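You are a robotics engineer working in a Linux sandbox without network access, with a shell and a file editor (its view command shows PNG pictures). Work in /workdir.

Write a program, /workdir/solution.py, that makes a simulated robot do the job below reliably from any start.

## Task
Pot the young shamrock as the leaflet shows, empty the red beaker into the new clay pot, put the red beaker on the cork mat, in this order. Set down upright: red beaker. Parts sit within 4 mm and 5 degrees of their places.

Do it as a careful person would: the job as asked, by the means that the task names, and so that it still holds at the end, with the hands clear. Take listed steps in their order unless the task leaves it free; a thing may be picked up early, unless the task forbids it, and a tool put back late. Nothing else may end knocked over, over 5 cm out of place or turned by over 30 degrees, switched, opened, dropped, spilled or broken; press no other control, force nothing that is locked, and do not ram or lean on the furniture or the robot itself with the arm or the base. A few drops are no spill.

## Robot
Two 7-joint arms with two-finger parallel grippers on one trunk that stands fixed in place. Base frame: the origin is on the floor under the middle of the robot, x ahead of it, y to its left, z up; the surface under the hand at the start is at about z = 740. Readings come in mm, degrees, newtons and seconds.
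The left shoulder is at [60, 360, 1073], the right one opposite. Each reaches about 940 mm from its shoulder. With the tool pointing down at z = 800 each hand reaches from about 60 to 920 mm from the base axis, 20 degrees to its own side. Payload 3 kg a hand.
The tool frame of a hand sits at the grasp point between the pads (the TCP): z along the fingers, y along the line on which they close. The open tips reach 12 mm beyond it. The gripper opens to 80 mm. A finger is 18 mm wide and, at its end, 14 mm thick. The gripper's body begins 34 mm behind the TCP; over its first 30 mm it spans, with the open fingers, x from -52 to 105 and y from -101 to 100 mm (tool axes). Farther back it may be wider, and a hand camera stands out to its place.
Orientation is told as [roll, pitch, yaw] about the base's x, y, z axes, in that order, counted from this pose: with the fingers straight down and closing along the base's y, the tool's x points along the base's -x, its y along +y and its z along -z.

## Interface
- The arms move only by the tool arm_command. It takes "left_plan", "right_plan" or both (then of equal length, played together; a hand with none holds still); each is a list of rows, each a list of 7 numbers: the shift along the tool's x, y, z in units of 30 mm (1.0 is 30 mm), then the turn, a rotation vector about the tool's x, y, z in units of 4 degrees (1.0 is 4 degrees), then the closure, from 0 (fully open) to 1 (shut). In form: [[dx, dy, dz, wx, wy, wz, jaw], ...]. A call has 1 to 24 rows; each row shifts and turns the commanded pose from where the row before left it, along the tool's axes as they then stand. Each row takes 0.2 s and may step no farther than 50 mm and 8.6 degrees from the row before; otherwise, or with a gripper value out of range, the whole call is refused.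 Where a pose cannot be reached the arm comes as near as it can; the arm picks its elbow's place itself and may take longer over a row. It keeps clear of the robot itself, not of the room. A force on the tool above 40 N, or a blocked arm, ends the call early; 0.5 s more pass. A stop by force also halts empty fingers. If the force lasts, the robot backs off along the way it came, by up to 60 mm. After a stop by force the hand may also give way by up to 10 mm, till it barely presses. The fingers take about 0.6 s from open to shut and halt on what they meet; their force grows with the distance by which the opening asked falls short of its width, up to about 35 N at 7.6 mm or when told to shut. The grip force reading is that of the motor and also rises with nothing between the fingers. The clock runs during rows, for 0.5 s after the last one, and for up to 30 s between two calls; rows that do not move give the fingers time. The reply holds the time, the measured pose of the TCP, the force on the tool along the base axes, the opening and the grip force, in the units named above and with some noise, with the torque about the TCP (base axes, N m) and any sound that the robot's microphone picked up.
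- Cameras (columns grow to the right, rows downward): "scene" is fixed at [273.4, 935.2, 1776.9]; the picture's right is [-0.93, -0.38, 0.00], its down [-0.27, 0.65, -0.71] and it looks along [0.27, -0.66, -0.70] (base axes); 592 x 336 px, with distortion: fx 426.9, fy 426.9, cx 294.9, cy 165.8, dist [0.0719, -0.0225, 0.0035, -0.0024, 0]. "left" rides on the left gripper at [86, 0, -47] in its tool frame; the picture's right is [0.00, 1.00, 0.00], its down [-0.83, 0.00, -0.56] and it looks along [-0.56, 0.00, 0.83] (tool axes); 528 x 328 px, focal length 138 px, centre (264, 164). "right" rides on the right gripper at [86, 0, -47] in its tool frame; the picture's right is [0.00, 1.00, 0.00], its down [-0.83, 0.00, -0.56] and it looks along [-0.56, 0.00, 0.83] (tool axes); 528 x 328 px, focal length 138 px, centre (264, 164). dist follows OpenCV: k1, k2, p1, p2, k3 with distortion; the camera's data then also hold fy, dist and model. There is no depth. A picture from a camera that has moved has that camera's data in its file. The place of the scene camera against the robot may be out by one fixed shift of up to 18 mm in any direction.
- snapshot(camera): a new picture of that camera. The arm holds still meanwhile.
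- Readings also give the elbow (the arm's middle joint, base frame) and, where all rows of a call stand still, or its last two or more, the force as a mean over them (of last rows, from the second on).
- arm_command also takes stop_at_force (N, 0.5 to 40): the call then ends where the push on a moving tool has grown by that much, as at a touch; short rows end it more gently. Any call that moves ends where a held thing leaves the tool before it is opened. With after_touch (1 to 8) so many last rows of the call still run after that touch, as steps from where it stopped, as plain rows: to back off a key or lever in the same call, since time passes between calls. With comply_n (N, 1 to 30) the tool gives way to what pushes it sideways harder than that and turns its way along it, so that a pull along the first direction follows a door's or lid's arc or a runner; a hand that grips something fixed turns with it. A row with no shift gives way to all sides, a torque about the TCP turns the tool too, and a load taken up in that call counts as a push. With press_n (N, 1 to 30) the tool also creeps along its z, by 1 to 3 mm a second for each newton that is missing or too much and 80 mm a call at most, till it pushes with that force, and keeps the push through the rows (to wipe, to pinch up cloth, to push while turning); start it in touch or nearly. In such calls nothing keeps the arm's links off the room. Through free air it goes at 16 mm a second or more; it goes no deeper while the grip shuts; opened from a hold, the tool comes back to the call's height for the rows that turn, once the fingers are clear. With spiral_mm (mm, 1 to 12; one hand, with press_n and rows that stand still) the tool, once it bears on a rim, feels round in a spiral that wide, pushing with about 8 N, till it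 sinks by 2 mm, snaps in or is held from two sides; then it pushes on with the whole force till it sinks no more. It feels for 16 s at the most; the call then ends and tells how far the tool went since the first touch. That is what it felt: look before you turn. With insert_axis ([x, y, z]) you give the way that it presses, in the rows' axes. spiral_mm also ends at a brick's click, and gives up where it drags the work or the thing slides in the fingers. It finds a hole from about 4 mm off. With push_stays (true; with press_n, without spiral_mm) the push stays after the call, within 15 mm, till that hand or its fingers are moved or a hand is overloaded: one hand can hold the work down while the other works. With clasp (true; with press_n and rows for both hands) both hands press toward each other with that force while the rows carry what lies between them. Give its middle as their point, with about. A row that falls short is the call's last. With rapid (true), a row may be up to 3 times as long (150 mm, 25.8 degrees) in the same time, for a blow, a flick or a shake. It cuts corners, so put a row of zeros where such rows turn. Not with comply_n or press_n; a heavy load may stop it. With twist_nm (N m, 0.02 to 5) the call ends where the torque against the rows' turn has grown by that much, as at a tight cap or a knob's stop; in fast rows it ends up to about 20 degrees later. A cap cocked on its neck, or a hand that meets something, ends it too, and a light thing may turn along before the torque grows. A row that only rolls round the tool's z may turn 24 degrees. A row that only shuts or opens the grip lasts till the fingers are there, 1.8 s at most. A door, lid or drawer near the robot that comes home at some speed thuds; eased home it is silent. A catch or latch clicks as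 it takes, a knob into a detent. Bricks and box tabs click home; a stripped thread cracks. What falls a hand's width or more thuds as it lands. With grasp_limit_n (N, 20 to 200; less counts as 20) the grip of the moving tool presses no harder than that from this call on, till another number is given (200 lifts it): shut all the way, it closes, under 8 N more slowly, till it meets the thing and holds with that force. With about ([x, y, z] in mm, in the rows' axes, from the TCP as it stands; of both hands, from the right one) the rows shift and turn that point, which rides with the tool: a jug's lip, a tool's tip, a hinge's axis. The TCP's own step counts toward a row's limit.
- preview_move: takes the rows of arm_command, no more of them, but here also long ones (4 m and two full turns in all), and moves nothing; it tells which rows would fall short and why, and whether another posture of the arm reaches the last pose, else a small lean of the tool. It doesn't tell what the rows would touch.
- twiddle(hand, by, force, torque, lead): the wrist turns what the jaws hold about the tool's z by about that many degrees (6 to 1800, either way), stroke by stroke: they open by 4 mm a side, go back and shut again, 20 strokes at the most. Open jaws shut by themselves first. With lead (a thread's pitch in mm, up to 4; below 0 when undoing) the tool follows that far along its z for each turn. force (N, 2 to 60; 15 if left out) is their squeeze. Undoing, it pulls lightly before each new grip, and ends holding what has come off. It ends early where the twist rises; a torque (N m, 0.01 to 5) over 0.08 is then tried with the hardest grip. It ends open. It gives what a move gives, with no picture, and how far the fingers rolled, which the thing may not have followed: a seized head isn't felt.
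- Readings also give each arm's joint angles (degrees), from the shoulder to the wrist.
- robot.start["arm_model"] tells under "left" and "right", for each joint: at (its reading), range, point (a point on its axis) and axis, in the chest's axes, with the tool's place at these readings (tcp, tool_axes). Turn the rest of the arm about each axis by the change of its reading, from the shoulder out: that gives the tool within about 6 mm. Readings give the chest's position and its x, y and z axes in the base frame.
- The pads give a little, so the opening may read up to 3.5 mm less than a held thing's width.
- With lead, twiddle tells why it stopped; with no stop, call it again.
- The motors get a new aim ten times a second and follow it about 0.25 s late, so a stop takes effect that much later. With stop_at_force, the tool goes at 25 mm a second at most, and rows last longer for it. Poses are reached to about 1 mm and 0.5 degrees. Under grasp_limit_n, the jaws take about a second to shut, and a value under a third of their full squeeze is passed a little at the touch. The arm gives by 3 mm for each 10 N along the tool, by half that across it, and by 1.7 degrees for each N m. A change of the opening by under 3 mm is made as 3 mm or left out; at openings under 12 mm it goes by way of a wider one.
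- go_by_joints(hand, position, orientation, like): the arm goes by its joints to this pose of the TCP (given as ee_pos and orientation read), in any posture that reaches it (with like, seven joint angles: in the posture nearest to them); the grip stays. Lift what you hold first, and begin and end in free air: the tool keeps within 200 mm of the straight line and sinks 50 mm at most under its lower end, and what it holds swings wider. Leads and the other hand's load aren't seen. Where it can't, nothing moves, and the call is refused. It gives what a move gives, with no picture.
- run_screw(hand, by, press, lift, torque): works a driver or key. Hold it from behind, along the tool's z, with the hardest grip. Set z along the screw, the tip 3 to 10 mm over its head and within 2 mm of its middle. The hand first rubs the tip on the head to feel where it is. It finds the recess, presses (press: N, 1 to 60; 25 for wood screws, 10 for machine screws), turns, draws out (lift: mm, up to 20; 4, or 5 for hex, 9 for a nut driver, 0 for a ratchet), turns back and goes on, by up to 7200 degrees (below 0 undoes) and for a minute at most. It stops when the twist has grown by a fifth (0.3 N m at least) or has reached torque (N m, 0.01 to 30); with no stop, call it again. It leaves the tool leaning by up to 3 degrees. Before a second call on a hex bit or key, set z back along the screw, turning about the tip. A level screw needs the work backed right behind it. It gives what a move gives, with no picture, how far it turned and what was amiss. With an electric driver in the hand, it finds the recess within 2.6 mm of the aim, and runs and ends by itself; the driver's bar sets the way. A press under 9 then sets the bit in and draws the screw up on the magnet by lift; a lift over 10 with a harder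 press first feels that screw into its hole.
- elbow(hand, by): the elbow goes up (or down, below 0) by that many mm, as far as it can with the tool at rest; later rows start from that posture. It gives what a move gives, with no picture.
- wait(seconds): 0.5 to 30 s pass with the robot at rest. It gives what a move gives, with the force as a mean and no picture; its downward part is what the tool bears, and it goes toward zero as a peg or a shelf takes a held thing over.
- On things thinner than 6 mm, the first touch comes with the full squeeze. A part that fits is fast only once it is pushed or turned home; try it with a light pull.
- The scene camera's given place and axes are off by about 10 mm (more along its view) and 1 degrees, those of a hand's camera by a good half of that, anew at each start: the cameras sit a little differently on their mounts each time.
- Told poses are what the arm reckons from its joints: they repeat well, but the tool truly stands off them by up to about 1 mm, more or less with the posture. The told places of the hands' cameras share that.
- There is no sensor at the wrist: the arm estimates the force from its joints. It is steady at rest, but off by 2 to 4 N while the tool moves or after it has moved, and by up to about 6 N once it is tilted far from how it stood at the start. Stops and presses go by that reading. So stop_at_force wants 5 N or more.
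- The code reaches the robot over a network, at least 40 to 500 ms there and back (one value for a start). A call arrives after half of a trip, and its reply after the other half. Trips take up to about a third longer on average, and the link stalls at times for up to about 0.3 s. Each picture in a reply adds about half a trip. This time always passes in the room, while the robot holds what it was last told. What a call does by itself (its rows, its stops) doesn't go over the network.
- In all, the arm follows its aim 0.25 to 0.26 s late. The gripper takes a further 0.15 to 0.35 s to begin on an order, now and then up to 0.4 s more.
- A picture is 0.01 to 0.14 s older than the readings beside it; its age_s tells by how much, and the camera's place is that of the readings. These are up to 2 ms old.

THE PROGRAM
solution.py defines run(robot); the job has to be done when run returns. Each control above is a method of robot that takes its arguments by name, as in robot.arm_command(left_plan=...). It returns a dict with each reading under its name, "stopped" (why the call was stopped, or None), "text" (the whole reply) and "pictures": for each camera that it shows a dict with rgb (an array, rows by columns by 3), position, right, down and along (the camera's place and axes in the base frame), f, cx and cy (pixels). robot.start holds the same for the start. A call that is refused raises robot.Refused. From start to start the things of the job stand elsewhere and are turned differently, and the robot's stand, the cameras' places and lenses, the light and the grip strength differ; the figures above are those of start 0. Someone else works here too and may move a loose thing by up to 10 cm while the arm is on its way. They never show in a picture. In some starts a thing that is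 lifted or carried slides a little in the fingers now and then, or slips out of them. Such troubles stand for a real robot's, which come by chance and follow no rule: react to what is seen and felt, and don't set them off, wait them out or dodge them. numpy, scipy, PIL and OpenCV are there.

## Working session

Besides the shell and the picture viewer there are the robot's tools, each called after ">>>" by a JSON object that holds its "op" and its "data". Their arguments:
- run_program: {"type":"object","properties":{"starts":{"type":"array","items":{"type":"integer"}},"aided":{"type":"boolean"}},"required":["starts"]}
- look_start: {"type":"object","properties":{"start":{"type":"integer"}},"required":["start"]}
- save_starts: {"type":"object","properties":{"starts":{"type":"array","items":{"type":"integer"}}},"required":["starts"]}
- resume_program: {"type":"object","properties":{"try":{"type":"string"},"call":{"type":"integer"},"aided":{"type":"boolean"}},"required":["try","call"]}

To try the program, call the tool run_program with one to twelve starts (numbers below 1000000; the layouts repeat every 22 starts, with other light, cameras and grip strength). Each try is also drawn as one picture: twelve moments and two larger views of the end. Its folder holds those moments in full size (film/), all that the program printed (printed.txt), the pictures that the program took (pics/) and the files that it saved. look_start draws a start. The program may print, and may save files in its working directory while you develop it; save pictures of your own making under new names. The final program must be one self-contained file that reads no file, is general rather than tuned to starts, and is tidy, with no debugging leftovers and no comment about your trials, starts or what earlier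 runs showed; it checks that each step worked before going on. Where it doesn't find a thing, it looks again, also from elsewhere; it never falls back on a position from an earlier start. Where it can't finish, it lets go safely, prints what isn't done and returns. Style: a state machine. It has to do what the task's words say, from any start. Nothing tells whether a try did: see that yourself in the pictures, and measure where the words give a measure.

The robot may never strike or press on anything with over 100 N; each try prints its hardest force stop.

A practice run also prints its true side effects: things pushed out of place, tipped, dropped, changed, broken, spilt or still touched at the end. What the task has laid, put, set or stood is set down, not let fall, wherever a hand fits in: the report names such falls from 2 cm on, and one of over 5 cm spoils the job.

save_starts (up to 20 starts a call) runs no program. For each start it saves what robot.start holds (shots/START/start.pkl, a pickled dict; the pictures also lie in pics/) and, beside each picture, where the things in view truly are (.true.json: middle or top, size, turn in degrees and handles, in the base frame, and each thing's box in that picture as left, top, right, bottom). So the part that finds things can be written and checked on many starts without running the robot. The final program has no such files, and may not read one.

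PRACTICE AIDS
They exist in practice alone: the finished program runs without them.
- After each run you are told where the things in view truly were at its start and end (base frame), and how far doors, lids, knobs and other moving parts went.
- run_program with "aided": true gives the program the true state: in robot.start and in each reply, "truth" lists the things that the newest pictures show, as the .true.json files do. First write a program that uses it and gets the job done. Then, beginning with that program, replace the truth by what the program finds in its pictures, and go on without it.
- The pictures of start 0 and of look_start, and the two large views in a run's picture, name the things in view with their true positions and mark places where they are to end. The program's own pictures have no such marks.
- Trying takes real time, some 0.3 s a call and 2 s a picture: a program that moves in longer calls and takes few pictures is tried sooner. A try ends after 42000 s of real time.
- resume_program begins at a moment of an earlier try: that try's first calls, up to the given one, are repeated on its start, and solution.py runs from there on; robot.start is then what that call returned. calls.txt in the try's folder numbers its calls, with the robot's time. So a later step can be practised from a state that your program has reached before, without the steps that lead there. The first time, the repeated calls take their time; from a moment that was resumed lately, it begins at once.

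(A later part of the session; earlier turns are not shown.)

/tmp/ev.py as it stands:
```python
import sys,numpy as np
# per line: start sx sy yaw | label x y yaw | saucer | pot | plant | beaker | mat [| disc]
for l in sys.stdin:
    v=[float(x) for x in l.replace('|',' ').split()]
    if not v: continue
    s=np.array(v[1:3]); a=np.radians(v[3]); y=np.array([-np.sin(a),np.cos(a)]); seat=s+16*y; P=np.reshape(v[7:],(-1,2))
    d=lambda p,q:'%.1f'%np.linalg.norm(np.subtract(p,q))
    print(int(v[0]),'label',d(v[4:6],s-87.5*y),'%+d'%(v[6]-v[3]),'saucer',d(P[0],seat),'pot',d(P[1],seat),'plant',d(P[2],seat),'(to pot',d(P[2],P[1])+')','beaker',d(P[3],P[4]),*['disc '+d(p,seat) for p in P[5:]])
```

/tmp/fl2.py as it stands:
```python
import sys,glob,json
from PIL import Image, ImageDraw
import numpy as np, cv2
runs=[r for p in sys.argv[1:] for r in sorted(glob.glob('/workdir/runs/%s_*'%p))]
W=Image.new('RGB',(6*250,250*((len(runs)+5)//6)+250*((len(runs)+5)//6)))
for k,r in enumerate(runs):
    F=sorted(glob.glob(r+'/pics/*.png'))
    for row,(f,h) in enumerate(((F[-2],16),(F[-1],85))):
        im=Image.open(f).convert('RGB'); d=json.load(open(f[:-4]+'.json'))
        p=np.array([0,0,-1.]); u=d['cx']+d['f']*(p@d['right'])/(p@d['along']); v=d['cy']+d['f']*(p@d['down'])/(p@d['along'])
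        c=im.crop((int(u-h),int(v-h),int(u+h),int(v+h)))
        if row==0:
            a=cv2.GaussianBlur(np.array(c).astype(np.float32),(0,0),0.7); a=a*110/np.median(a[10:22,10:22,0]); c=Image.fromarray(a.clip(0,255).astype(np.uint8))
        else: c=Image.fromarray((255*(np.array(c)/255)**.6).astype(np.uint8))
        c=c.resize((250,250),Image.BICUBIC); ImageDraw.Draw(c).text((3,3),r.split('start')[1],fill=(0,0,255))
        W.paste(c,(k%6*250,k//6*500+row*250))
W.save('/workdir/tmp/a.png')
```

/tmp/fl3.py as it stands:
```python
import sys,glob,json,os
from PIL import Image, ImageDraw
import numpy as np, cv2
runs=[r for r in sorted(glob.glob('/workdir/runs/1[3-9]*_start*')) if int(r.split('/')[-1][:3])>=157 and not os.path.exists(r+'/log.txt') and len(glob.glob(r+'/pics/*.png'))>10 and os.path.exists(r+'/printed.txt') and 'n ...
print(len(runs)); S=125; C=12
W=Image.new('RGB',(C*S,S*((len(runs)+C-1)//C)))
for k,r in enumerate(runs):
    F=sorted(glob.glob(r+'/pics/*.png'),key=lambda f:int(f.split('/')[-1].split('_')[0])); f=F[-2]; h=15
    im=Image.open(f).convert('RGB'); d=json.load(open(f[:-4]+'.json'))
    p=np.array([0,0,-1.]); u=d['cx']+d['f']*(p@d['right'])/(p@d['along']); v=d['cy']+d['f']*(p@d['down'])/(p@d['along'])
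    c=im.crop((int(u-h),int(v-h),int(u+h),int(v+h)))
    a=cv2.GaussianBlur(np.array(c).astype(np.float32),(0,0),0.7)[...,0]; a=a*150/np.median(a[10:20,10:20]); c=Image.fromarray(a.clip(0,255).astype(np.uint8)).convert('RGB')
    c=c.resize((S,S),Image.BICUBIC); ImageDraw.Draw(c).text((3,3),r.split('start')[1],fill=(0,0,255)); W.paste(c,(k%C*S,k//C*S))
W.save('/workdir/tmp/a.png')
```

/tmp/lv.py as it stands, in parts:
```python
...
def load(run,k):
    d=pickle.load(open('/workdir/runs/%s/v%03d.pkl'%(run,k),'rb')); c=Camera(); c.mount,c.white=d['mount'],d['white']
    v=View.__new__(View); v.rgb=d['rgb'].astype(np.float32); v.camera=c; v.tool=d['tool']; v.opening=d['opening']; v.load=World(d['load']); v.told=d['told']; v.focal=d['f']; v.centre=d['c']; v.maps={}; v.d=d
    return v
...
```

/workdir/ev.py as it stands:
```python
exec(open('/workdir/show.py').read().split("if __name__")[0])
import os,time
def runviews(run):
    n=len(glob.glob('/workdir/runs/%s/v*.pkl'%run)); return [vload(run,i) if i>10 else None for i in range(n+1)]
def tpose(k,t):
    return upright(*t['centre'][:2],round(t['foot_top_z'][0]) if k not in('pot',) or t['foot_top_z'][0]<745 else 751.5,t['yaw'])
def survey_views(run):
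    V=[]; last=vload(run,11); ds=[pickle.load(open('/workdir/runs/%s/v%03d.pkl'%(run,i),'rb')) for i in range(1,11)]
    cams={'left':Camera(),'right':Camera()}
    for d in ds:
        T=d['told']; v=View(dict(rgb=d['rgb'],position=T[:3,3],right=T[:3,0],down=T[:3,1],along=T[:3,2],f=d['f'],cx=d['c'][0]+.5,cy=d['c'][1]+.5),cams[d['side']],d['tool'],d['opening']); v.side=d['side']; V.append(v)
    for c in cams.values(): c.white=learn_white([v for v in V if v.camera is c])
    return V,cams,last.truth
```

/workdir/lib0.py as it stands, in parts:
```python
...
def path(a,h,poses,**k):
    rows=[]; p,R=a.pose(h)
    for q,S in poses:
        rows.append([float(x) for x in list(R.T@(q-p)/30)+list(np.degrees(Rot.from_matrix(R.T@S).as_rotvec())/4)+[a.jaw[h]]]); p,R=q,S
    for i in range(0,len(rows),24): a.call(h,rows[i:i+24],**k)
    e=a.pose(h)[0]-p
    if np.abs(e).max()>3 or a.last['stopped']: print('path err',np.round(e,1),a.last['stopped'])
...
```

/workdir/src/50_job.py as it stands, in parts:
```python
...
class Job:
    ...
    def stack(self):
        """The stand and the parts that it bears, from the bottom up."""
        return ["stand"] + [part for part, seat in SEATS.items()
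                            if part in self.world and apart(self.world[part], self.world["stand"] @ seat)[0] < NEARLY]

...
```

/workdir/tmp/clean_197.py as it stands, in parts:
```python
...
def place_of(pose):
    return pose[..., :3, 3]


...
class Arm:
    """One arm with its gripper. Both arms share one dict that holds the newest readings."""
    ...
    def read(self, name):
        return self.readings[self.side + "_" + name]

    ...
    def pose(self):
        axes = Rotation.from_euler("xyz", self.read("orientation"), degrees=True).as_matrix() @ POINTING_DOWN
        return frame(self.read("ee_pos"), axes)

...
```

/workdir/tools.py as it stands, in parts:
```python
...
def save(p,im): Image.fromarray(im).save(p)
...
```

>>> {"op": "run_program", "data": {"starts": [1094,1095,1096,1097,1098,1099]}}

```text
start 1094: the program ran to its end; ended at 894 s after 468 calls; force stops 0; side effects: none; picture: runs/198_start1094/film.png
truly, at the start (base frame, mm): wooden pot stand middle [788.0, -122.0, 750.0], turned -96.0 degrees; yellow name label middle [641.0, -301.0, 769.0], turned -118.0 degrees; glazed saucer middle [627.0, 153.0, 753.0], turned 59.0 degrees; new clay pot middle [835.0, 89.0, 783.0], turned -17.0 degrees; drainage disc middle [599.0, 313.0, 746.0], turned -96.0 degrees; coir disc middle [852.0, 261.0, 747.0], turned -57.0 degrees; young shamrock middle [611.0, -178.0, 763.0], turned -173.0 degrees; red beaker middle [862.0, -295.0, 810.0], turned -178.0 degrees; cork mat top [736.0, -460.0, 745.0], turned -151.0 degrees; second young leaf tuft middle [615.0, -205.0, 834.0], turned to 0.0 degrees (shut -45.0, open 60.0); third young leaf tuft middle [637.0, -182.0, 838.0], turned to 0.0 degrees (shut -45.0, open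 60.0); first young leaf tuft middle [584.0, -189.0, 830.0], turned to 0.0 degrees (shut -45.0, open 60.0); fifth young leaf tuft middle [593.0, -157.0, 834.0], turned to 0.0 degrees (shut -45.0, open 60.0); fourth young leaf tuft middle [625.0, -155.0, 836.0], turned to 0.0 degrees (shut -45.0, open 60.0)
truly, at the end (base frame, mm): wooden pot stand middle [788.0, -122.0, 750.0], turned -96.0 degrees; yellow name label middle [701.0, -112.0, 769.0], turned -96.0 degrees; glazed saucer middle [804.0, -123.0, 759.0], turned 37.0 degrees; new clay pot middle [803.0, -123.0, 795.0], turned -41.0 degrees; coir disc middle [803.0, -122.0, 777.0], turned 28.0 degrees; young shamrock middle [803.0, -121.0, 807.0], turned 133.0 degrees; red beaker middle [737.0, -461.0, 816.0], turned 69.0 degrees; cork mat top [736.0, -461.0, 745.0], turned -151.0 degrees
truly, parts that move: second young leaf tuft turns from -45 (shut) to 60 (open) degrees: 0 at the start, -17.7 to 0 on the way, -0.5 at the end; third young leaf tuft turns from -45 (shut) to 60 (open) degrees: 0 at the start, -0.7 to 0 on the way, -0.6 at the end; first young leaf tuft turns from -45 (shut) to 60 (open) degrees: 0 at the start, -2.6 to 0 on the way, -0.6 at the end; fifth young leaf tuft turns from -45 (shut) to 60 (open) degrees: 0 at the start, -27.9 to 0 on the way, -0.5 at the end; fourth young leaf tuft turns from -45 (shut) to 60 (open) degrees: 0 at the start, 0 to 0 on the way, 0 at the end

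start 1095: the program ran to its end; ended at 769 s after 396 calls; force stops 0; side effects: none; picture: runs/198_start1095/film.png
truly, at the start (base frame, mm): wooden pot stand middle [769.0, -22.0, 750.0], turned -91.0 degrees; yellow name label middle [627.0, -185.0, 769.0], turned -111.0 degrees; glazed saucer middle [648.0, 228.0, 753.0], turned -1.0 degrees; new clay pot middle [867.0, 312.0, 783.0], turned 83.0 degrees; drainage disc middle [642.0, 467.0, 746.0], turned -122.0 degrees; coir disc middle [774.0, 154.0, 747.0], turned -65.0 degrees; young shamrock middle [823.0, -156.0, 763.0], turned -2.0 degrees; red beaker middle [572.0, -20.0, 810.0], turned -14.0 degrees; cork mat top [729.0, -317.0, 745.0], turned 125.0 degrees; third young leaf tuft middle [799.0, -148.0, 838.0], turned to 0.0 degrees (shut -45.0, open 60.0); fourth young leaf tuft middle [807.0, -177.0, 836.0], turned to 0.0 degrees (shut -45.0, open 60.0); second young leaf tuft middle [824.0, -128.0, 834.0], turned to 0.0 degrees (shut -45.0, open 60.0); fifth young leaf tuft middle [838.0, -179.0, 834.0], turned to 0.0 degrees (shut -45.0, open 60.0); first young leaf tuft middle [852.0, -149.0, 830.0], turned to 0.0 degrees (shut -45.0, open 60.0); little label block middle [627.0, -185.0, 750.0], turned -111.0 degrees; cork mat middle [729.0, -317.0, 743.0], turned 125.0 degrees
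truly, at the end (base frame, mm): wooden pot stand middle [769.0, -22.0, 750.0], turned -91.0 degrees; yellow name label middle [681.0, -22.0, 769.0], turned -91.0 degrees; glazed saucer middle [785.0, -22.0, 759.0], turned -34.0 degrees; new clay pot middle [784.0, -22.0, 795.0], turned 65.0 degrees; young shamrock middle [785.0, -22.0, 807.0], turned -2.0 degrees; red beaker middle [730.0, -317.0, 816.0], turned -17.0 degrees; cork mat top [729.0, -318.0, 745.0], turned 125.0 degrees
truly, parts that move: third young leaf tuft turns from -45 (shut) to 60 (open) degrees: 0 at the start, -0.4 to 0 on the way, -0.3 at the end; fourth young leaf tuft turns from -45 (shut) to 60 (open) degrees: 0 at the start, -12.3 to 0 on the way, -0.6 at the end; second young leaf tuft turns from -45 (shut) to 60 (open) degrees: 0 at the start, -21 to 0 on the way, -0.7 at the end; fifth young leaf tuft turns from -45 (shut) to 60 (open) degrees: 0 at the start, 0 to 0 on the way, -0 at the end; first young leaf tuft turns from -45 (shut) to 60 (open) degrees: 0 at the start, 0 to 0.1 on the way, 0.1 at the end

start 1096: the program ran to its end; ended at 728 s after 383 calls; force stops 0; side effects: none; picture: runs/198_start1096/film.png
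truly, at the start (base frame, mm): wooden pot stand middle [814.0, -247.0, 750.0], turned -133.0 degrees; yellow name label middle [640.0, -245.0, 769.0], turned -90.0 degrees; glazed saucer middle [633.0, 99.0, 753.0], turned -139.0 degrees; new clay pot middle [841.0, 67.0, 783.0], turned 111.0 degrees; drainage disc middle [771.0, 415.0, 746.0], turned -7.0 degrees; coir disc middle [633.0, 260.0, 747.0], turned 78.0 degrees; young shamrock middle [563.0, -259.0, 763.0], turned -8.0 degrees; red beaker middle [588.0, -88.0, 810.0], turned -42.0 degrees; cork mat top [605.0, -371.0, 745.0], turned -87.0 degrees; fourth young leaf tuft middle [545.0, -278.0, 836.0], turned to 0.0 degrees (shut -45.0, open 60.0); fifth young leaf tuft middle [576.0, -284.0, 834.0], turned to 0.0 degrees (shut -45.0, open 60.0); third young leaf tuft middle [540.0, -249.0, 838.0], turned to 0.0 degrees (shut -45.0, open 60.0); second young leaf tuft middle [566.0, -232.0, 834.0], turned to 0.0 degrees (shut -45.0, open 60.0); first young leaf tuft middle [592.0, -255.0, 830.0], turned to 0.0 degrees (shut -45.0, open 60.0); cork mat middle [605.0, -371.0, 743.0], turned -87.0 degrees; little label block middle [640.0, -245.0, 750.0], turned -90.0 degrees
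truly, at the end (base frame, mm): wooden pot stand middle [814.0, -247.0, 750.0], turned -133.0 degrees; yellow name label middle [750.0, -187.0, 769.0], turned -133.0 degrees; glazed saucer middle [825.0, -257.0, 759.0], turned -149.0 degrees; new clay pot middle [825.0, -257.0, 795.0], turned 127.0 degrees; drainage disc middle [825.0, -256.0, 765.0], turned -144.0 degrees; young shamrock middle [826.0, -257.0, 807.0], turned -112.0 degrees; red beaker middle [604.0, -372.0, 816.0], turned -52.0 degrees; cork mat top [605.0, -371.0, 745.0], turned -87.0 degrees; cork mat middle [605.0, -371.0, 743.0], turned -87.0 degrees
truly, parts that move: fourth young leaf tuft turns from -45 (shut) to 60 (open) degrees: 0 at the start, 0 to 0 on the way, -0 at the end; fifth young leaf tuft turns from -45 (shut) to 60 (open) degrees: 0 at the start, -29.3 to 0 on the way, -0.6 at the end; third young leaf tuft turns from -45 (shut) to 60 (open) degrees: 0 at the start, 0 to 0 on the way, 0 at the end; second young leaf tuft turns from -45 (shut) to 60 (open) degrees: 0 at the start, -17.3 to 0 on the way, -0.6 at the end; first young leaf tuft turns from -45 (shut) to 60 (open) degrees: 0 at the start, -1.3 to 0 on the way, -0.6 at the end

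start 1097: the program ran to its end; ended at 859 s after 435 calls; force stops 0; side effects: none; picture: runs/198_start1097/film.png
truly, at the start (base frame, mm): wooden pot stand middle [766.0, 30.0, 750.0], turned -2.0 degrees; yellow name label middle [616.0, -68.0, 769.0], turned -73.0 degrees; glazed saucer middle [581.0, 285.0, 753.0], turned -114.0 degrees; new clay pot middle [802.0, 271.0, 783.0], turned -66.0 degrees; drainage disc middle [566.0, 469.0, 746.0], turned 144.0 degrees; coir disc middle [919.0, 421.0, 747.0], turned 4.0 degrees; young shamrock middle [877.0, -241.0, 763.0], turned 70.0 degrees; red beaker middle [754.0, -204.0, 810.0], turned -40.0 degrees; cork mat top [777.0, -384.0, 745.0], turned -10.0 degrees; little label block middle [616.0, -68.0, 750.0], turned -73.0 degrees; second young leaf tuft middle [851.0, -232.0, 834.0], turned to 0.0 degrees (shut -45.0, open 60.0); third young leaf tuft middle [861.0, -262.0, 838.0], turned to 0.0 degrees (shut -45.0, open 60.0); first young leaf tuft middle [879.0, -212.0, 830.0], turned to 0.0 degrees (shut -45.0, open 60.0); fourth young leaf tuft middle [891.0, -263.0, 836.0], turned to 0.0 degrees (shut -45.0, open 60.0)
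truly, at the end (base frame, mm): wooden pot stand middle [766.0, 30.0, 750.0], turned -2.0 degrees; yellow name label middle [763.0, -57.0, 769.0], turned -2.0 degrees; glazed saucer middle [767.0, 44.0, 759.0], turned -146.0 degrees; new clay pot middle [768.0, 45.0, 795.0], turned -82.0 degrees; coir disc middle [766.0, 46.0, 777.0], turned -28.0 degrees; young shamrock middle [768.0, 46.0, 807.0], turned 88.0 degrees; red beaker middle [779.0, -384.0, 816.0], turned 152.0 degrees; cork mat top [777.0, -384.0, 745.0], turned -10.0 degrees
truly, parts that move: second young leaf tuft turns from -45 (shut) to 60 (open) degrees: 0 at the start, -20.9 to 0 on the way, -0.6 at the end; third young leaf tuft turns from -45 (shut) to 60 (open) degrees: 0 at the start, -0.8 to 0 on the way, -0.5 at the end; first young leaf tuft turns from -45 (shut) to 60 (open) degrees: 0 at the start, 0 to 0.1 on the way, 0 at the end; fourth young leaf tuft turns from -45 (shut) to 60 (open) degrees: 0 at the start, -12.2 to 0 on the way, -0.6 at the end; fifth young leaf tuft turns from -45 (shut) to 60 (open) degrees: 0 at the start, -1.2 to 0 on the way, -0.7 at the end

start 1098: the program ran to its end; ended at 712 s after 375 calls; force stops 1, the hardest at 40 N; side effects: none; picture: runs/198_start1098/film.png
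truly, at the start (base frame, mm): wooden pot stand middle [770.0, 21.0, 750.0], turned 105.0 degrees; yellow name label middle [630.0, -148.0, 769.0], turned -67.0 degrees; glazed saucer middle [631.0, 238.0, 753.0], turned 103.0 degrees; new clay pot middle [842.0, 262.0, 783.0], turned -101.0 degrees; drainage disc middle [567.0, 405.0, 746.0], turned 18.0 degrees; coir disc middle [696.0, 391.0, 747.0], turned -16.0 degrees; young shamrock middle [827.0, -150.0, 763.0], turned 113.0 degrees; red beaker middle [718.0, -236.0, 810.0], turned 0.0 degrees; cork mat top [608.0, -316.0, 745.0], turned -79.0 degrees; second young leaf tuft middle [801.0, -162.0, 834.0], turned to 0.0 degrees (shut -45.0, open 60.0); third young leaf tuft middle [829.0, -176.0, 838.0], turned to 0.0 degrees (shut -45.0, open 60.0); first young leaf tuft middle [808.0, -127.0, 830.0], turned to 0.0 degrees (shut -45.0, open 60.0); little label block middle [630.0, -148.0, 750.0], turned -67.0 degrees; fifth young leaf tuft middle [841.0, -128.0, 834.0], turned to 0.0 degrees (shut -45.0, open 60.0); fourth young leaf tuft middle [853.0, -157.0, 836.0], turned to 0.0 degrees (shut -45.0, open 60.0); cork mat middle [608.0, -316.0, 743.0], turned -79.0 degrees
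truly, at the end (base frame, mm): wooden pot stand middle [733.0, 42.0, 750.0], turned 131.0 degrees; yellow name label middle [799.0, 99.0, 769.0], turned 132.0 degrees; glazed saucer middle [721.0, 32.0, 759.0], turned 73.0 degrees; new clay pot middle [720.0, 31.0, 795.0], turned -121.0 degrees; young shamrock middle [720.0, 32.0, 807.0], turned 127.0 degrees; red beaker middle [609.0, -315.0, 816.0], turned -15.0 degrees; cork mat top [608.0, -316.0, 745.0], turned -79.0 degrees; cork mat middle [608.0, -316.0, 743.0], turned -79.0 degrees
truly, parts that move: second young leaf tuft turns from -45 (shut) to 60 (open) degrees: 0 at the start, -18.4 to 0 on the way, -0.7 at the end; third young leaf tuft turns from -45 (shut) to 60 (open) degrees: 0 at the start, 0 to 0.1 on the way, 0.1 at the end; first young leaf tuft turns from -45 (shut) to 60 (open) degrees: 0 at the start, 0 to 3.5 on the way, 0.7 at the end; fifth young leaf tuft turns from -45 (shut) to 60 (open) degrees: 0 at the start, -39.7 to 0 on the way, -0.5 at the end; fourth young leaf tuft turns from -45 (shut) to 60 (open) degrees: 0 at the start, 0 to 0 on the way, -0 at the end

start 1099: the program ran to its end; ended at 591 s after 306 calls; force stops 0; side effects: none; picture: runs/198_start1099/film.png
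truly, at the start (base frame, mm): wooden pot stand middle [764.0, -71.0, 750.0], turned -89.0 degrees; yellow name label middle [631.0, -218.0, 769.0], turned -63.0 degrees; glazed saucer middle [657.0, 156.0, 753.0], turned -86.0 degrees; new clay pot middle [839.0, 197.0, 783.0], turned -105.0 degrees; drainage disc middle [592.0, 296.0, 746.0], turned 154.0 degrees; coir disc middle [905.0, 375.0, 747.0], turned -97.0 degrees; young shamrock middle [779.0, -325.0, 763.0], turned -88.0 degrees; red beaker middle [744.0, -236.0, 810.0], turned -176.0 degrees; cork mat top [597.0, -356.0, 745.0], turned 6.0 degrees; fourth young leaf tuft middle [757.0, -309.0, 836.0], turned to 0.0 degrees (shut -45.0, open 60.0); fifth young leaf tuft middle [757.0, -341.0, 834.0], turned to 0.0 degrees (shut -45.0, open 60.0); third young leaf tuft middle [786.0, -300.0, 838.0], turned to 0.0 degrees (shut -45.0, open 60.0); first young leaf tuft middle [788.0, -353.0, 830.0], turned to 0.0 degrees (shut -45.0, open 60.0); cork mat middle [597.0, -356.0, 743.0], turned 6.0 degrees; second young leaf tuft middle [807.0, -323.0, 834.0], turned to 0.0 degrees (shut -45.0, open 60.0); little label block middle [631.0, -218.0, 750.0], turned -63.0 degrees
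truly, at the end (base frame, mm): wooden pot stand middle [764.0, -71.0, 750.0], turned -89.0 degrees; yellow name label middle [676.0, -73.0, 769.0], turned -89.0 degrees; glazed saucer middle [779.0, -71.0, 759.0], turned -115.0 degrees; new clay pot middle [779.0, -71.0, 795.0], turned -121.0 degrees; young shamrock middle [780.0, -72.0, 807.0], turned -80.0 degrees; red beaker middle [600.0, -355.0, 816.0], turned 39.0 degrees; cork mat top [597.0, -356.0, 745.0], turned 6.0 degrees; cork mat middle [597.0, -356.0, 743.0], turned 6.0 degrees
truly, parts that move: fourth young leaf tuft turns from -45 (shut) to 60 (open) degrees: 0 at the start, -0.3 to 0 on the way, -0.2 at the end; fifth young leaf tuft turns from -45 (shut) to 60 (open) degrees: 0 at the start, -28.6 to 0 on the way, -0.5 at the end; third young leaf tuft turns from -45 (shut) to 60 (open) degrees: 0 at the start, 0 to 0.1 on the way, 0.1 at the end; first young leaf tuft turns from -45 (shut) to 60 (open) degrees: 0 at the start, -1.5 to 0 on the way, -0.7 at the end; second young leaf tuft turns from -45 (shut) to 60 (open) degrees: 0 at the start, -16.2 to 0 on the way, -0.6 at the end
```

```bash
cd /workdir && python3 /tmp/ev.py <<'E'
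1094 788 -122 -96 701 -112 -96 804 -123 803 -123 803 -121 737 -461 736 -461 803 -122
1095 769 -22 -91 681 -22 -91 785 -22 784 -22 785 -22 730 -317 729 -318
1096 814 -247 -133 750 -187 -133 825 -257 825 -257 826 -257 604 -372 605 -371 825 -256
1097 766 30 -2 763 -57 -2 767 44 768 45 768 46 779 -384 777 -384 766 46
1098 733 42 131 799 99 132 721 32 720 31 720 32 609 -315 608 -316
1099 764 -71 -89 676 -73 -89 779 -71 779 -71 780 -72 600 -355 597 -356
E
wc -c runs/198_*/printed.txt | tail -1; for r in runs/198_start*; do n=$(grep wait $r/calls.txt | tail -1 | awk '{print $1}'); echo $r: $(awk -v n=$n '$1>=n-2 && $1<=n {printf "%s %s %s | ", $1,$2,$4}' $r/calls.txt); done; python3 /tmp/fl2.py 198; cp tmp/a.png tmp/b.png; sed -i 's/>=157/>=197/; s/C=12/C=6/' /tmp/fl3.py; python3 /tmp/fl3.py; python3 - <<'E'
from PIL import Image
a,b=Image.open('/workdir/tmp/a.png'),Image.open('/workdir/tmp/b.png')
W=Image.new('RGB',(1500,a.height+b.height)); W.paste(b,(0,0)); W.paste(a,(0,b.height)); W.save('/workdir/tmp/a.png')
E
```

```text
1094 label 0.9 +0 saucer 0.7 pot 1.1 plant 2.8 (to pot 2.0) beaker 1.0 disc 1.9
1095 label 1.6 +0 saucer 0.3 pot 1.0 plant 0.3 (to pot 1.0) beaker 1.4
1096 label 0.3 +0 saucer 1.2 pot 1.2 plant 1.0 (to pot 1.0) beaker 1.4 disc 2.0
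1097 label 0.4 +0 saucer 2.0 pot 1.7 plant 1.4 (to pot 1.0) beaker 2.0 disc 0.6
1098 label 0.4 +1 saucer 0.5 pot 1.1 plant 1.0 (to pot 1.0) beaker 1.4
1099 label 0.7 +0 saucer 1.0 pot 1.0 plant 1.3 (to pot 1.4) beaker 3.2
0 total
runs/198_start1094: 405 787.3 snapshot | 406 789.5 arm_command | 407 791.2 wait |
runs/198_start1095: 331 654.1 snapshot | 332 656.4 arm_command | 333 658.2 wait |
runs/198_start1096: 356 674.3 snapshot | 357 676.4 arm_command | 358 678.1 wait |
runs/198_start1097: 329 671.4 snapshot | 330 674.3 arm_command | 331 676.0 wait |
runs/198_start1098: 315 614.7 snapshot | 316 616.7 arm_command | 317 618.3 wait |
runs/198_start1099: 281 538.1 snapshot | 282 540.8 arm_command | 283 542.4 wait |
12
```

View /workdir/tmp/a.png

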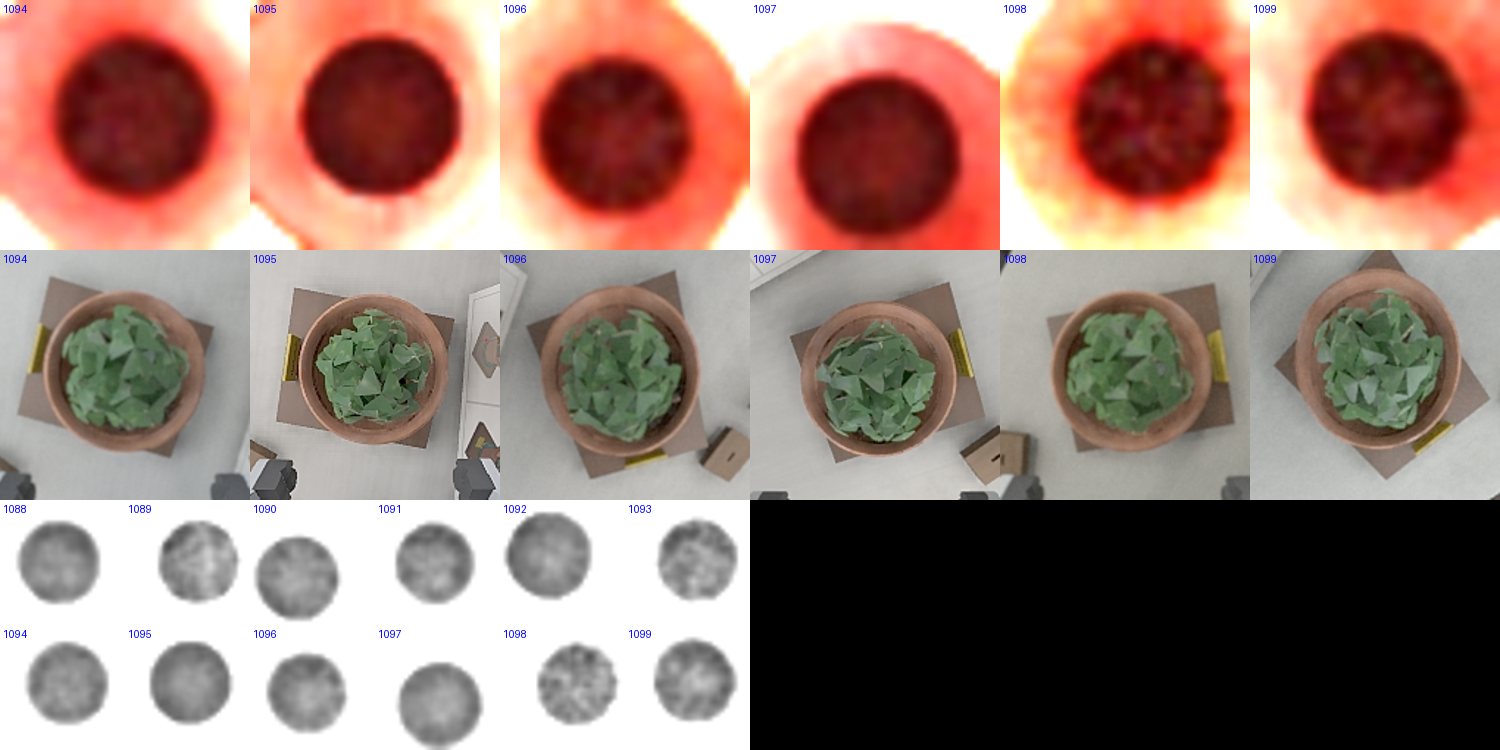

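```bash
cd /workdir; cat > solution.py <<'E'
def run(robot):
    s = robot.start
    print('stopped:', s.get('stopped'), '|', s.get('text', '')[:260].replace('\n', ' '))
E
```

```text
(no output)
```

>>> {"op": "resume_program", "data": {"try": "198_start1098", "call": 316}}

```text
start 1098: the program ran to its end; ended at 617 s after 0 calls; force stops 1, the hardest at 40 N; side effects: rp beaker tipped; rp beaker is still touched; picture: runs/199_start1098/film.png
truly, at the start (base frame, mm): wooden pot stand middle [770.0, 21.0, 750.0], turned 105.0 degrees; yellow name label middle [630.0, -148.0, 769.0], turned -67.0 degrees; glazed saucer middle [631.0, 238.0, 753.0], turned 103.0 degrees; new clay pot middle [842.0, 262.0, 783.0], turned -101.0 degrees; drainage disc middle [567.0, 405.0, 746.0], turned 18.0 degrees; coir disc middle [696.0, 391.0, 747.0], turned -16.0 degrees; young shamrock middle [827.0, -150.0, 763.0], turned 113.0 degrees; red beaker middle [718.0, -236.0, 810.0], turned 0.0 degrees; cork mat top [608.0, -316.0, 745.0], turned -79.0 degrees; second young leaf tuft middle [801.0, -162.0, 834.0], turned to 0.0 degrees (shut -45.0, open 60.0); third young leaf tuft middle [829.0, -176.0, 838.0], turned to 0.0 degrees (shut -45.0, open 60.0); first young leaf tuft middle [808.0, -127.0, 830.0], turned to 0.0 degrees (shut -45.0, open 60.0); little label block middle [630.0, -148.0, 750.0], turned -67.0 degrees; fifth young leaf tuft middle [841.0, -128.0, 834.0], turned to 0.0 degrees (shut -45.0, open 60.0); fourth young leaf tuft middle [853.0, -157.0, 836.0], turned to 0.0 degrees (shut -45.0, open 60.0); cork mat middle [608.0, -316.0, 743.0], turned -79.0 degrees
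truly, at the end (base frame, mm): wooden pot stand middle [733.0, 42.0, 750.0], turned 131.0 degrees; yellow name label middle [799.0, 99.0, 769.0], turned 132.0 degrees; glazed saucer middle [721.0, 32.0, 759.0], turned 73.0 degrees; new clay pot middle [720.0, 31.0, 795.0], turned -121.0 degrees; drainage disc middle [720.0, 32.0, 765.0], turned -20.0 degrees; coir disc middle [721.0, 32.0, 777.0], turned -44.0 degrees; young shamrock middle [720.0, 32.0, 807.0], turned 127.0 degrees; red beaker middle [764.0, 98.0, 968.0], turned -31.0 degrees; cork mat top [608.0, -316.0, 745.0], turned -79.0 degrees; fifth young leaf tuft middle [728.0, 58.0, 878.0], turned to -0.5 degrees (shut -45.0, open 60.0); fourth young leaf tuft middle [746.0, 32.0, 879.0], turned to -0.0 degrees (shut -45.0, open 60.0); first young leaf tuft middle [696.0, 50.0, 873.0], turned to 0.7 degrees (shut -45.0, open 60.0); third young leaf tuft middle [729.0, 8.0, 882.0], turned to 0.1 degrees (shut -45.0, open 60.0); second young leaf tuft middle [698.0, 15.0, 878.0], turned to -0.7 degrees (shut -45.0, open 60.0); leaflet middle [1061.0, 38.0, 873.0], turned -93.0 degrees; little label block middle [630.0, -148.0, 750.0], turned -67.0 degrees
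truly, parts that move: second young leaf tuft turns from -45 (shut) to 60 (open) degrees: 0 at the start, -18.4 to 0 on the way, -0.7 at the end; third young leaf tuft turns from -45 (shut) to 60 (open) degrees: 0 at the start, 0 to 0.1 on the way, 0.1 at the end; first young leaf tuft turns from -45 (shut) to 60 (open) degrees: 0 at the start, 0 to 3.5 on the way, 0.7 at the end; fifth young leaf tuft turns from -45 (shut) to 60 (open) degrees: 0 at the start, -39.7 to 0 on the way, -0.5 at the end; fourth young leaf tuft turns from -45 (shut) to 60 (open) degrees: 0 at the start, 0 to 0 on the way, -0 at the end
stopped: None | time_s: 616.7 left_ee_pos: [430.5, 480.0, 1120.1] left_orientation: [-0.1, 0.2, -0.2] left_contact_force: [0.6, -1.7, -0.7] left_wrist_torque: [0.1, 0.03, 0.0] left_opening: 80.0 left_grasp_force: 0.0 left_joint angles: [-19.1, -29.9, 0.9, 140.9, 0.5, 69.2, -1
```

```bash
cd /workdir && cp tmp/clean_197.py solution.py
```

```text
(no output)
```

```bash
cd /workdir && cat > /tmp/x_fs.py <<'E'


import sys as _sys
_command, _swing = Arm.command, Arm.swing
def _tell(arm, before):
    s = str(arm.readings["stopped"])
    if arm.readings["stopped"] and "grown" not in s and "touch" not in s.lower():
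        f, names, job = _sys._getframe(2), [], None
        while f and len(names) < 5:
            names.append(f.f_code.co_name); job = job or (f.f_locals.get("self") if isinstance(f.f_locals.get("self"), Job) else None); f = f.f_back
        print(arm.readings["time_s"], names, job and (job.name, job.todo[:1]), arm.side, place_of(before).round(), place_of(arm.pose).round(), "z", arm.pose[:3, 2].round(2), "F", arm.read("contact_force"), "open", arm.opening, s[:110])
def _c(self, rows, **o):
    b = self.pose; _command(self, rows, **o)
    if "stop_at_force" not in o or "40" in str(self.readings["stopped"]): _tell(self, b)
def _s(self, pose, joints):
    b = self.pose; self.readings["stopped"] = None; r = _swing(self, pose, joints); _tell(self, b); return r
Arm.command, Arm.swing = _c, _s
E
cat tmp/clean_197.py /tmp/x_fs.py > solution.py; python3 -m py_compile solution.py
```

```text
(no output)
```

>>> {"op": "run_program", "data": {"starts": [1092,1093,1098], "aided": true}}

```text
start 1092: the program ran to its end; ended at 663 s after 375 calls; force stops 0; side effects: none; picture: runs/200_start1092/film.png
truly, at the start (base frame, mm): wooden pot stand middle [766.0, -48.0, 750.0], turned -84.0 degrees; yellow name label middle [688.0, -228.0, 769.0], turned -119.0 degrees; glazed saucer middle [612.0, 168.0, 753.0], turned -167.0 degrees; new clay pot middle [809.0, 149.0, 783.0], turned -88.0 degrees; drainage disc middle [611.0, 332.0, 746.0], turned 127.0 degrees; coir disc middle [836.0, 313.0, 747.0], turned 22.0 degrees; young shamrock middle [822.0, -199.0, 763.0], turned 78.0 degrees; red beaker middle [800.0, -322.0, 810.0], turned 32.0 degrees; cork mat top [642.0, -393.0, 745.0], turned -178.0 degrees; second young leaf tuft middle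 [795.0, -194.0, 834.0], turned to 0.0 degrees (shut -45.0, open 60.0); third young leaf tuft middle [809.0, -222.0, 838.0], turned to 0.0 degrees (shut -45.0, open 60.0); little label block middle [688.0, -228.0, 750.0], turned -119.0 degrees; cork mat middle [642.0, -393.0, 743.0], turned -178.0 degrees; first young leaf tuft middle [820.0, -170.0, 830.0], turned to 0.0 degrees (shut -45.0, open 60.0)
truly, at the end (base frame, mm): wooden pot stand middle [766.0, -48.0, 750.0], turned -84.0 degrees; yellow name label middle [679.0, -57.0, 769.0], turned -84.0 degrees; glazed saucer middle [781.0, -47.0, 759.0], turned -175.0 degrees; new clay pot middle [782.0, -47.0, 795.0], turned -96.0 degrees; coir disc middle [784.0, -47.0, 777.0], turned 14.0 degrees; young shamrock middle [782.0, -46.0, 807.0], turned 98.0 degrees; red beaker middle [643.0, -394.0, 816.0], turned 3.0 degrees; cork mat top [642.0, -393.0, 745.0], turned -178.0 degrees; cork mat middle [642.0, -393.0, 743.0], turned -178.0 degrees
truly, parts that move: second young leaf tuft turns from -45 (shut) to 60 (open) degrees: 0 at the start, -21.2 to 0 on the way, -0.6 at the end; third young leaf tuft turns from -45 (shut) to 60 (open) degrees: 0 at the start, -0.3 to 0 on the way, -0.2 at the end; first young leaf tuft turns from -45 (shut) to 60 (open) degrees: 0 at the start, 0 to 0 on the way, 0 at the end; fifth young leaf tuft turns from -45 (shut) to 60 (open) degrees: 0 at the start, 0 to 0 on the way, -0 at the end; fourth young leaf tuft turns from -45 (shut) to 60 (open) degrees: 0 at the start, -12 to 0 on the way, -0.6 at the end

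start 1093: the program ran to its end; ended at 805 s after 431 calls; force stops 0; side effects: none; picture: runs/200_start1093/film.png
truly, at the start (base frame, mm): wooden pot stand middle [812.0, -83.0, 750.0], turned -110.0 degrees; yellow name label middle [609.0, -144.0, 769.0], turned -70.0 degrees; glazed saucer middle [604.0, 166.0, 753.0], turned 111.0 degrees; new clay pot middle [829.0, 148.0, 783.0], turned -73.0 degrees; drainage disc middle [755.0, 321.0, 746.0], turned 152.0 degrees; coir disc middle [630.0, 383.0, 747.0], turned 109.0 degrees; young shamrock middle [803.0, -316.0, 763.0], turned 89.0 degrees; red beaker middle [762.0, -402.0, 810.0], turned 75.0 degrees; cork mat top [651.0, -374.0, 745.0], turned -86.0 degrees; second young leaf tuft middle [775.0, -316.0, 834.0], turned to 0.0 degrees (shut -45.0, open 60.0); third young leaf tuft middle [795.0, -341.0, 838.0], turned to 0.0 degrees (shut -45.0, open 60.0); first young leaf tuft middle [795.0, -288.0, 830.0], turned to 0.0 degrees (shut -45.0, open 60.0); fourth young leaf tuft middle [824.0, -333.0, 836.0], turned to 0.0 degrees (shut -45.0, open 60.0); fifth young leaf tuft middle [826.0, -301.0, 834.0], turned to 0.0 degrees (shut -45.0, open 60.0)
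truly, at the end (base frame, mm): wooden pot stand middle [785.0, -97.0, 750.0], turned -110.0 degrees; yellow name label middle [703.0, -67.0, 769.0], turned -110.0 degrees; glazed saucer middle [801.0, -102.0, 759.0], turned 95.0 degrees; new clay pot middle [800.0, -102.0, 795.0], turned -77.0 degrees; young shamrock middle [802.0, -101.0, 807.0], turned 119.0 degrees; red beaker middle [652.0, -374.0, 816.0], turned 71.0 degrees; cork mat top [651.0, -374.0, 745.0], turned -86.0 degrees; cork mat middle [651.0, -374.0, 743.0], turned -86.0 degrees
truly, parts that move: second young leaf tuft turns from -45 (shut) to 60 (open) degrees: 0 at the start, -17.7 to 0 on the way, -0.6 at the end; third young leaf tuft turns from -45 (shut) to 60 (open) degrees: 0 at the start, 0 to 0.1 on the way, 0.1 at the end; first young leaf tuft turns from -45 (shut) to 60 (open) degrees: 0 at the start, -0.7 to 0 on the way, -0 at the end; fourth young leaf tuft turns from -45 (shut) to 60 (open) degrees: 0 at the start, -0.6 to 0 on the way, -0.4 at the end; fifth young leaf tuft turns from -45 (shut) to 60 (open) degrees: 0 at the start, -28 to 0 on the way, -0.5 at the end

start 1098: the program ran to its end; ended at 643 s after 345 calls; force stops 0; side effects: none; picture: runs/200_start1098/film.png
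truly, at the start (base frame, mm): wooden pot stand middle [770.0, 21.0, 750.0], turned 105.0 degrees; yellow name label middle [630.0, -148.0, 769.0], turned -67.0 degrees; glazed saucer middle [631.0, 238.0, 753.0], turned 103.0 degrees; new clay pot middle [842.0, 262.0, 783.0], turned -101.0 degrees; drainage disc middle [567.0, 405.0, 746.0], turned 18.0 degrees; coir disc middle [696.0, 391.0, 747.0], turned -16.0 degrees; young shamrock middle [827.0, -150.0, 763.0], turned 113.0 degrees; red beaker middle [718.0, -236.0, 810.0], turned 0.0 degrees; cork mat top [608.0, -316.0, 745.0], turned -79.0 degrees; second young leaf tuft middle [801.0, -162.0, 834.0], turned to 0.0 degrees (shut -45.0, open 60.0); third young leaf tuft middle [829.0, -176.0, 838.0], turned to 0.0 degrees (shut -45.0, open 60.0); first young leaf tuft middle [808.0, -127.0, 830.0], turned to 0.0 degrees (shut -45.0, open 60.0); little label block middle [630.0, -148.0, 750.0], turned -67.0 degrees; fifth young leaf tuft middle [841.0, -128.0, 834.0], turned to 0.0 degrees (shut -45.0, open 60.0); fourth young leaf tuft middle [853.0, -157.0, 836.0], turned to 0.0 degrees (shut -45.0, open 60.0); cork mat middle [608.0, -316.0, 743.0], turned -79.0 degrees
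truly, at the end (base frame, mm): wooden pot stand middle [732.0, 42.0, 750.0], turned 131.0 degrees; yellow name label middle [798.0, 100.0, 769.0], turned 131.0 degrees; glazed saucer middle [721.0, 31.0, 759.0], turned 71.0 degrees; new clay pot middle [721.0, 30.0, 795.0], turned -120.0 degrees; young shamrock middle [721.0, 31.0, 807.0], turned 127.0 degrees; red beaker middle [609.0, -317.0, 816.0], turned -16.0 degrees; cork mat top [608.0, -316.0, 745.0], turned -79.0 degrees; cork mat middle [608.0, -316.0, 743.0], turned -79.0 degrees
truly, parts that move: second young leaf tuft turns from -45 (shut) to 60 (open) degrees: 0 at the start, -17.5 to 0 on the way, -0.6 at the end; third young leaf tuft turns from -45 (shut) to 60 (open) degrees: 0 at the start, 0 to 0 on the way, 0 at the end; first young leaf tuft turns from -45 (shut) to 60 (open) degrees: 0 at the start, -5.3 to 0 on the way, -0.6 at the end; fifth young leaf tuft turns from -45 (shut) to 60 (open) degrees: 0 at the start, -29 to 0 on the way, -0.5 at the end; fourth young leaf tuft turns from -45 (shut) to 60 (open) degrees: 0 at the start, 0 to 0 on the way, 0 at the end
```

```bash
cd /workdir && cp tmp/clean_197.py solution.py
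```

```text
(no output)
```

```bash
cd /workdir; cp tmp/clean_197.py solution.py; cat src/*.py | cmp - solution.py && cmp solution.py runs/198_start1099/solution.py && echo "same as tested"; tail -4 solution.py
```

```text
same as tested


def run(robot):
    Job(robot).run()
```

>>> {"op": "run_program", "data": {"starts": [1100,1101]}}

```text
start 1100: the program ran to its end; ended at 868 s after 415 calls; force stops 0; side effects: none; picture: runs/201_start1100/film.png
truly, at the start (base frame, mm): wooden pot stand middle [799.0, -62.0, 750.0], turned -110.0 degrees; yellow name label middle [611.0, -185.0, 769.0], turned -66.0 degrees; glazed saucer middle [638.0, 170.0, 753.0], turned -9.0 degrees; new clay pot middle [815.0, 155.0, 783.0], turned -90.0 degrees; drainage disc middle [842.0, 308.0, 746.0], turned -101.0 degrees; coir disc middle [613.0, 445.0, 747.0], turned 102.0 degrees; young shamrock middle [736.0, -260.0, 763.0], turned -36.0 degrees; red beaker middle [878.0, -312.0, 810.0], turned -62.0 degrees; cork mat top [658.0, -388.0, 745.0], turned 8.0 degrees; fourth young leaf tuft middle [711.0, -268.0, 836.0], turned to 0.0 degrees (shut -45.0, open 60.0); third young leaf tuft middle [720.0, -239.0, 838.0], turned to 0.0 degrees (shut -45.0, open 60.0); fifth young leaf tuft middle [735.0, -287.0, 834.0], turned to 0.0 degrees (shut -45.0, open 60.0); second young leaf tuft middle [752.0, -237.0, 834.0], turned to 0.0 degrees (shut -45.0, open 60.0)
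truly, at the end (base frame, mm): wooden pot stand middle [799.0, -61.0, 750.0], turned -123.0 degrees; yellow name label middle [725.0, -14.0, 769.0], turned -123.0 degrees; glazed saucer middle [811.0, -70.0, 759.0], turned -25.0 degrees; new clay pot middle [813.0, -71.0, 795.0], turned -106.0 degrees; young shamrock middle [812.0, -70.0, 807.0], turned -17.0 degrees; red beaker middle [659.0, -390.0, 816.0], turned -84.0 degrees; cork mat top [658.0, -388.0, 745.0], turned 8.0 degrees; cork mat middle [658.0, -388.0, 743.0], turned 8.0 degrees
truly, parts that move: fourth young leaf tuft turns from -45 (shut) to 60 (open) degrees: 0 at the start, -12 to 0 on the way, -0.7 at the end; third young leaf tuft turns from -45 (shut) to 60 (open) degrees: 0 at the start, -0.7 to 0 on the way, -0.6 at the end; fifth young leaf tuft turns from -45 (shut) to 60 (open) degrees: 0 at the start, 0 to 0 on the way, 0 at the end; second young leaf tuft turns from -45 (shut) to 60 (open) degrees: 0 at the start, -21.3 to 0 on the way, -0.7 at the end; first young leaf tuft turns from -45 (shut) to 60 (open) degrees: 0 at the start, 0 to 0.1 on the way, 0.1 at the end

start 1101: the program ran to its end; ended at 1129 s after 592 calls; force stops 0; side effects: none; picture: runs/201_start1101/film.png
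truly, at the start (base frame, mm): wooden pot stand middle [815.0, -55.0, 750.0], turned -97.0 degrees; yellow name label middle [632.0, -222.0, 769.0], turned -104.0 degrees; glazed saucer middle [592.0, 110.0, 753.0], turned 177.0 degrees; new clay pot middle [826.0, 201.0, 783.0], turned -81.0 degrees; drainage disc middle [592.0, 293.0, 746.0], turned -47.0 degrees; coir disc middle [780.0, 340.0, 747.0], turned 86.0 degrees; young shamrock middle [804.0, -223.0, 763.0], turned 8.0 degrees; red beaker middle [842.0, -348.0, 810.0], turned -130.0 degrees; cork mat top [652.0, -360.0, 745.0], turned 30.0 degrees
truly, at the end (base frame, mm): wooden pot stand middle [789.0, -69.0, 750.0], turned -97.0 degrees; yellow name label middle [702.0, -57.0, 769.0], turned -97.0 degrees; glazed saucer middle [805.0, -72.0, 759.0], turned 172.0 degrees; new clay pot middle [805.0, -71.0, 795.0], turned -108.0 degrees; young shamrock middle [807.0, -70.0, 807.0], turned 7.0 degrees; red beaker middle [694.0, -460.0, 816.0], turned -136.0 degrees; cork mat top [695.0, -460.0, 745.0], turned -15.0 degrees
truly, parts that move: second young leaf tuft turns from -45 (shut) to 60 (open) degrees: 0 at the start, -21.6 to 0 on the way, -0.6 at the end; third young leaf tuft turns from -45 (shut) to 60 (open) degrees: 0 at the start, -1 to 0 on the way, -0.6 at the end; first young leaf tuft turns from -45 (shut) to 60 (open) degrees: 0 at the start, 0 to 0.7 on the way, 0.3 at the end; fourth young leaf tuft turns from -45 (shut) to 60 (open) degrees: 0 at the start, -12.2 to 0 on the way, -0.6 at the end; fifth young leaf tuft turns from -45 (shut) to 60 (open) degrees: 0 at the start, -0.7 to 0 on the way, -0.2 at the end
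```

```bash
cd /workdir && python3 /tmp/ev.py <<'E'
1100 799 -61 -123 725 -14 -123 811 -70 813 -71 812 -70 659 -390 658 -388
1101 789 -69 -97 702 -57 -97 805 -72 805 -71 807 -70 694 -460 695 -460
E
wc -c runs/201_*/printed.txt | tail -1; python3 - <<'E'
import glob,json,os,numpy as np
from PIL import Image, ImageDraw
r='/workdir/runs/201_start1101'
C=[l.split() for l in open(r+'/calls.txt')]; snaps=[c for c in C if c[3]=='snapshot']
F=sorted(glob.glob(r+'/pics/*.json'),key=lambda f:int(os.path.basename(f).split('_')[0])); F=F[len(F)-len(snaps):]
import cv2
T=[]
X,Y=np.meshgrid(np.arange(800,540,-2.),np.arange(-240,-580,-2.),indexing='ij'); P=np.stack([X,Y,X*0+745],-1)
for c,f in zip(snaps,F):
    d=json.load(open(f)); q=P-d['position']; z=q@d['along']
    u=d['cx']+d['f']*(q@d['right'])/z; v=d['cy']+d['f']*(q@d['down'])/z
    ok=(z>10)&(u>0)&(u<527)&(v>0)&(v<327)
    if ok[30:100,40:140].mean()>.9 and np.linalg.norm(np.subtract(d['position'],(675,-410,745)))<430:
        im=cv2.remap(np.array(Image.open(f[:-5]+'.png').convert('RGB')),u.astype('f4'),v.astype('f4'),cv2.INTER_LINEAR); im[~ok]=0
        im=Image.fromarray(im); ImageDraw.Draw(im).text((2,2),'%s %ss'%(c[0],c[1]),fill=(0,0,255)); T.append(im)
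print(len(T)); T=[T[int(k)] for k in np.linspace(0,len(T)-1,min(len(T),48))]
W=Image.new('RGB',(8*170,130*((len(T)+7)//8)))
for k,t in enumerate(T): W.paste(t,(k%8*170,k//8*130))
W.save('/workdir/tmp/b.png')
E
python3 /tmp/fl2.py 201; python3 - <<'E'
from PIL import Image
a,b=Image.open('/workdir/tmp/a.png').crop((0,0,500,500)).resize((360,360)),Image.open('/workdir/tmp/b.png')
W=Image.new('RGB',(1720,max(360,b.height))); W.paste(b,(0,0)); W.paste(a,(1360,0)); W.save('/workdir/tmp/a.png')
E
```

```text
1100 label 0.9 +0 saucer 1.4 pot 1.4 plant 0.5 (to pot 1.4) beaker 2.2
1101 label 1.3 +0 saucer 1.1 pot 0.1 plant 2.3 (to pot 2.2) beaker 1.0
0 total
31
```

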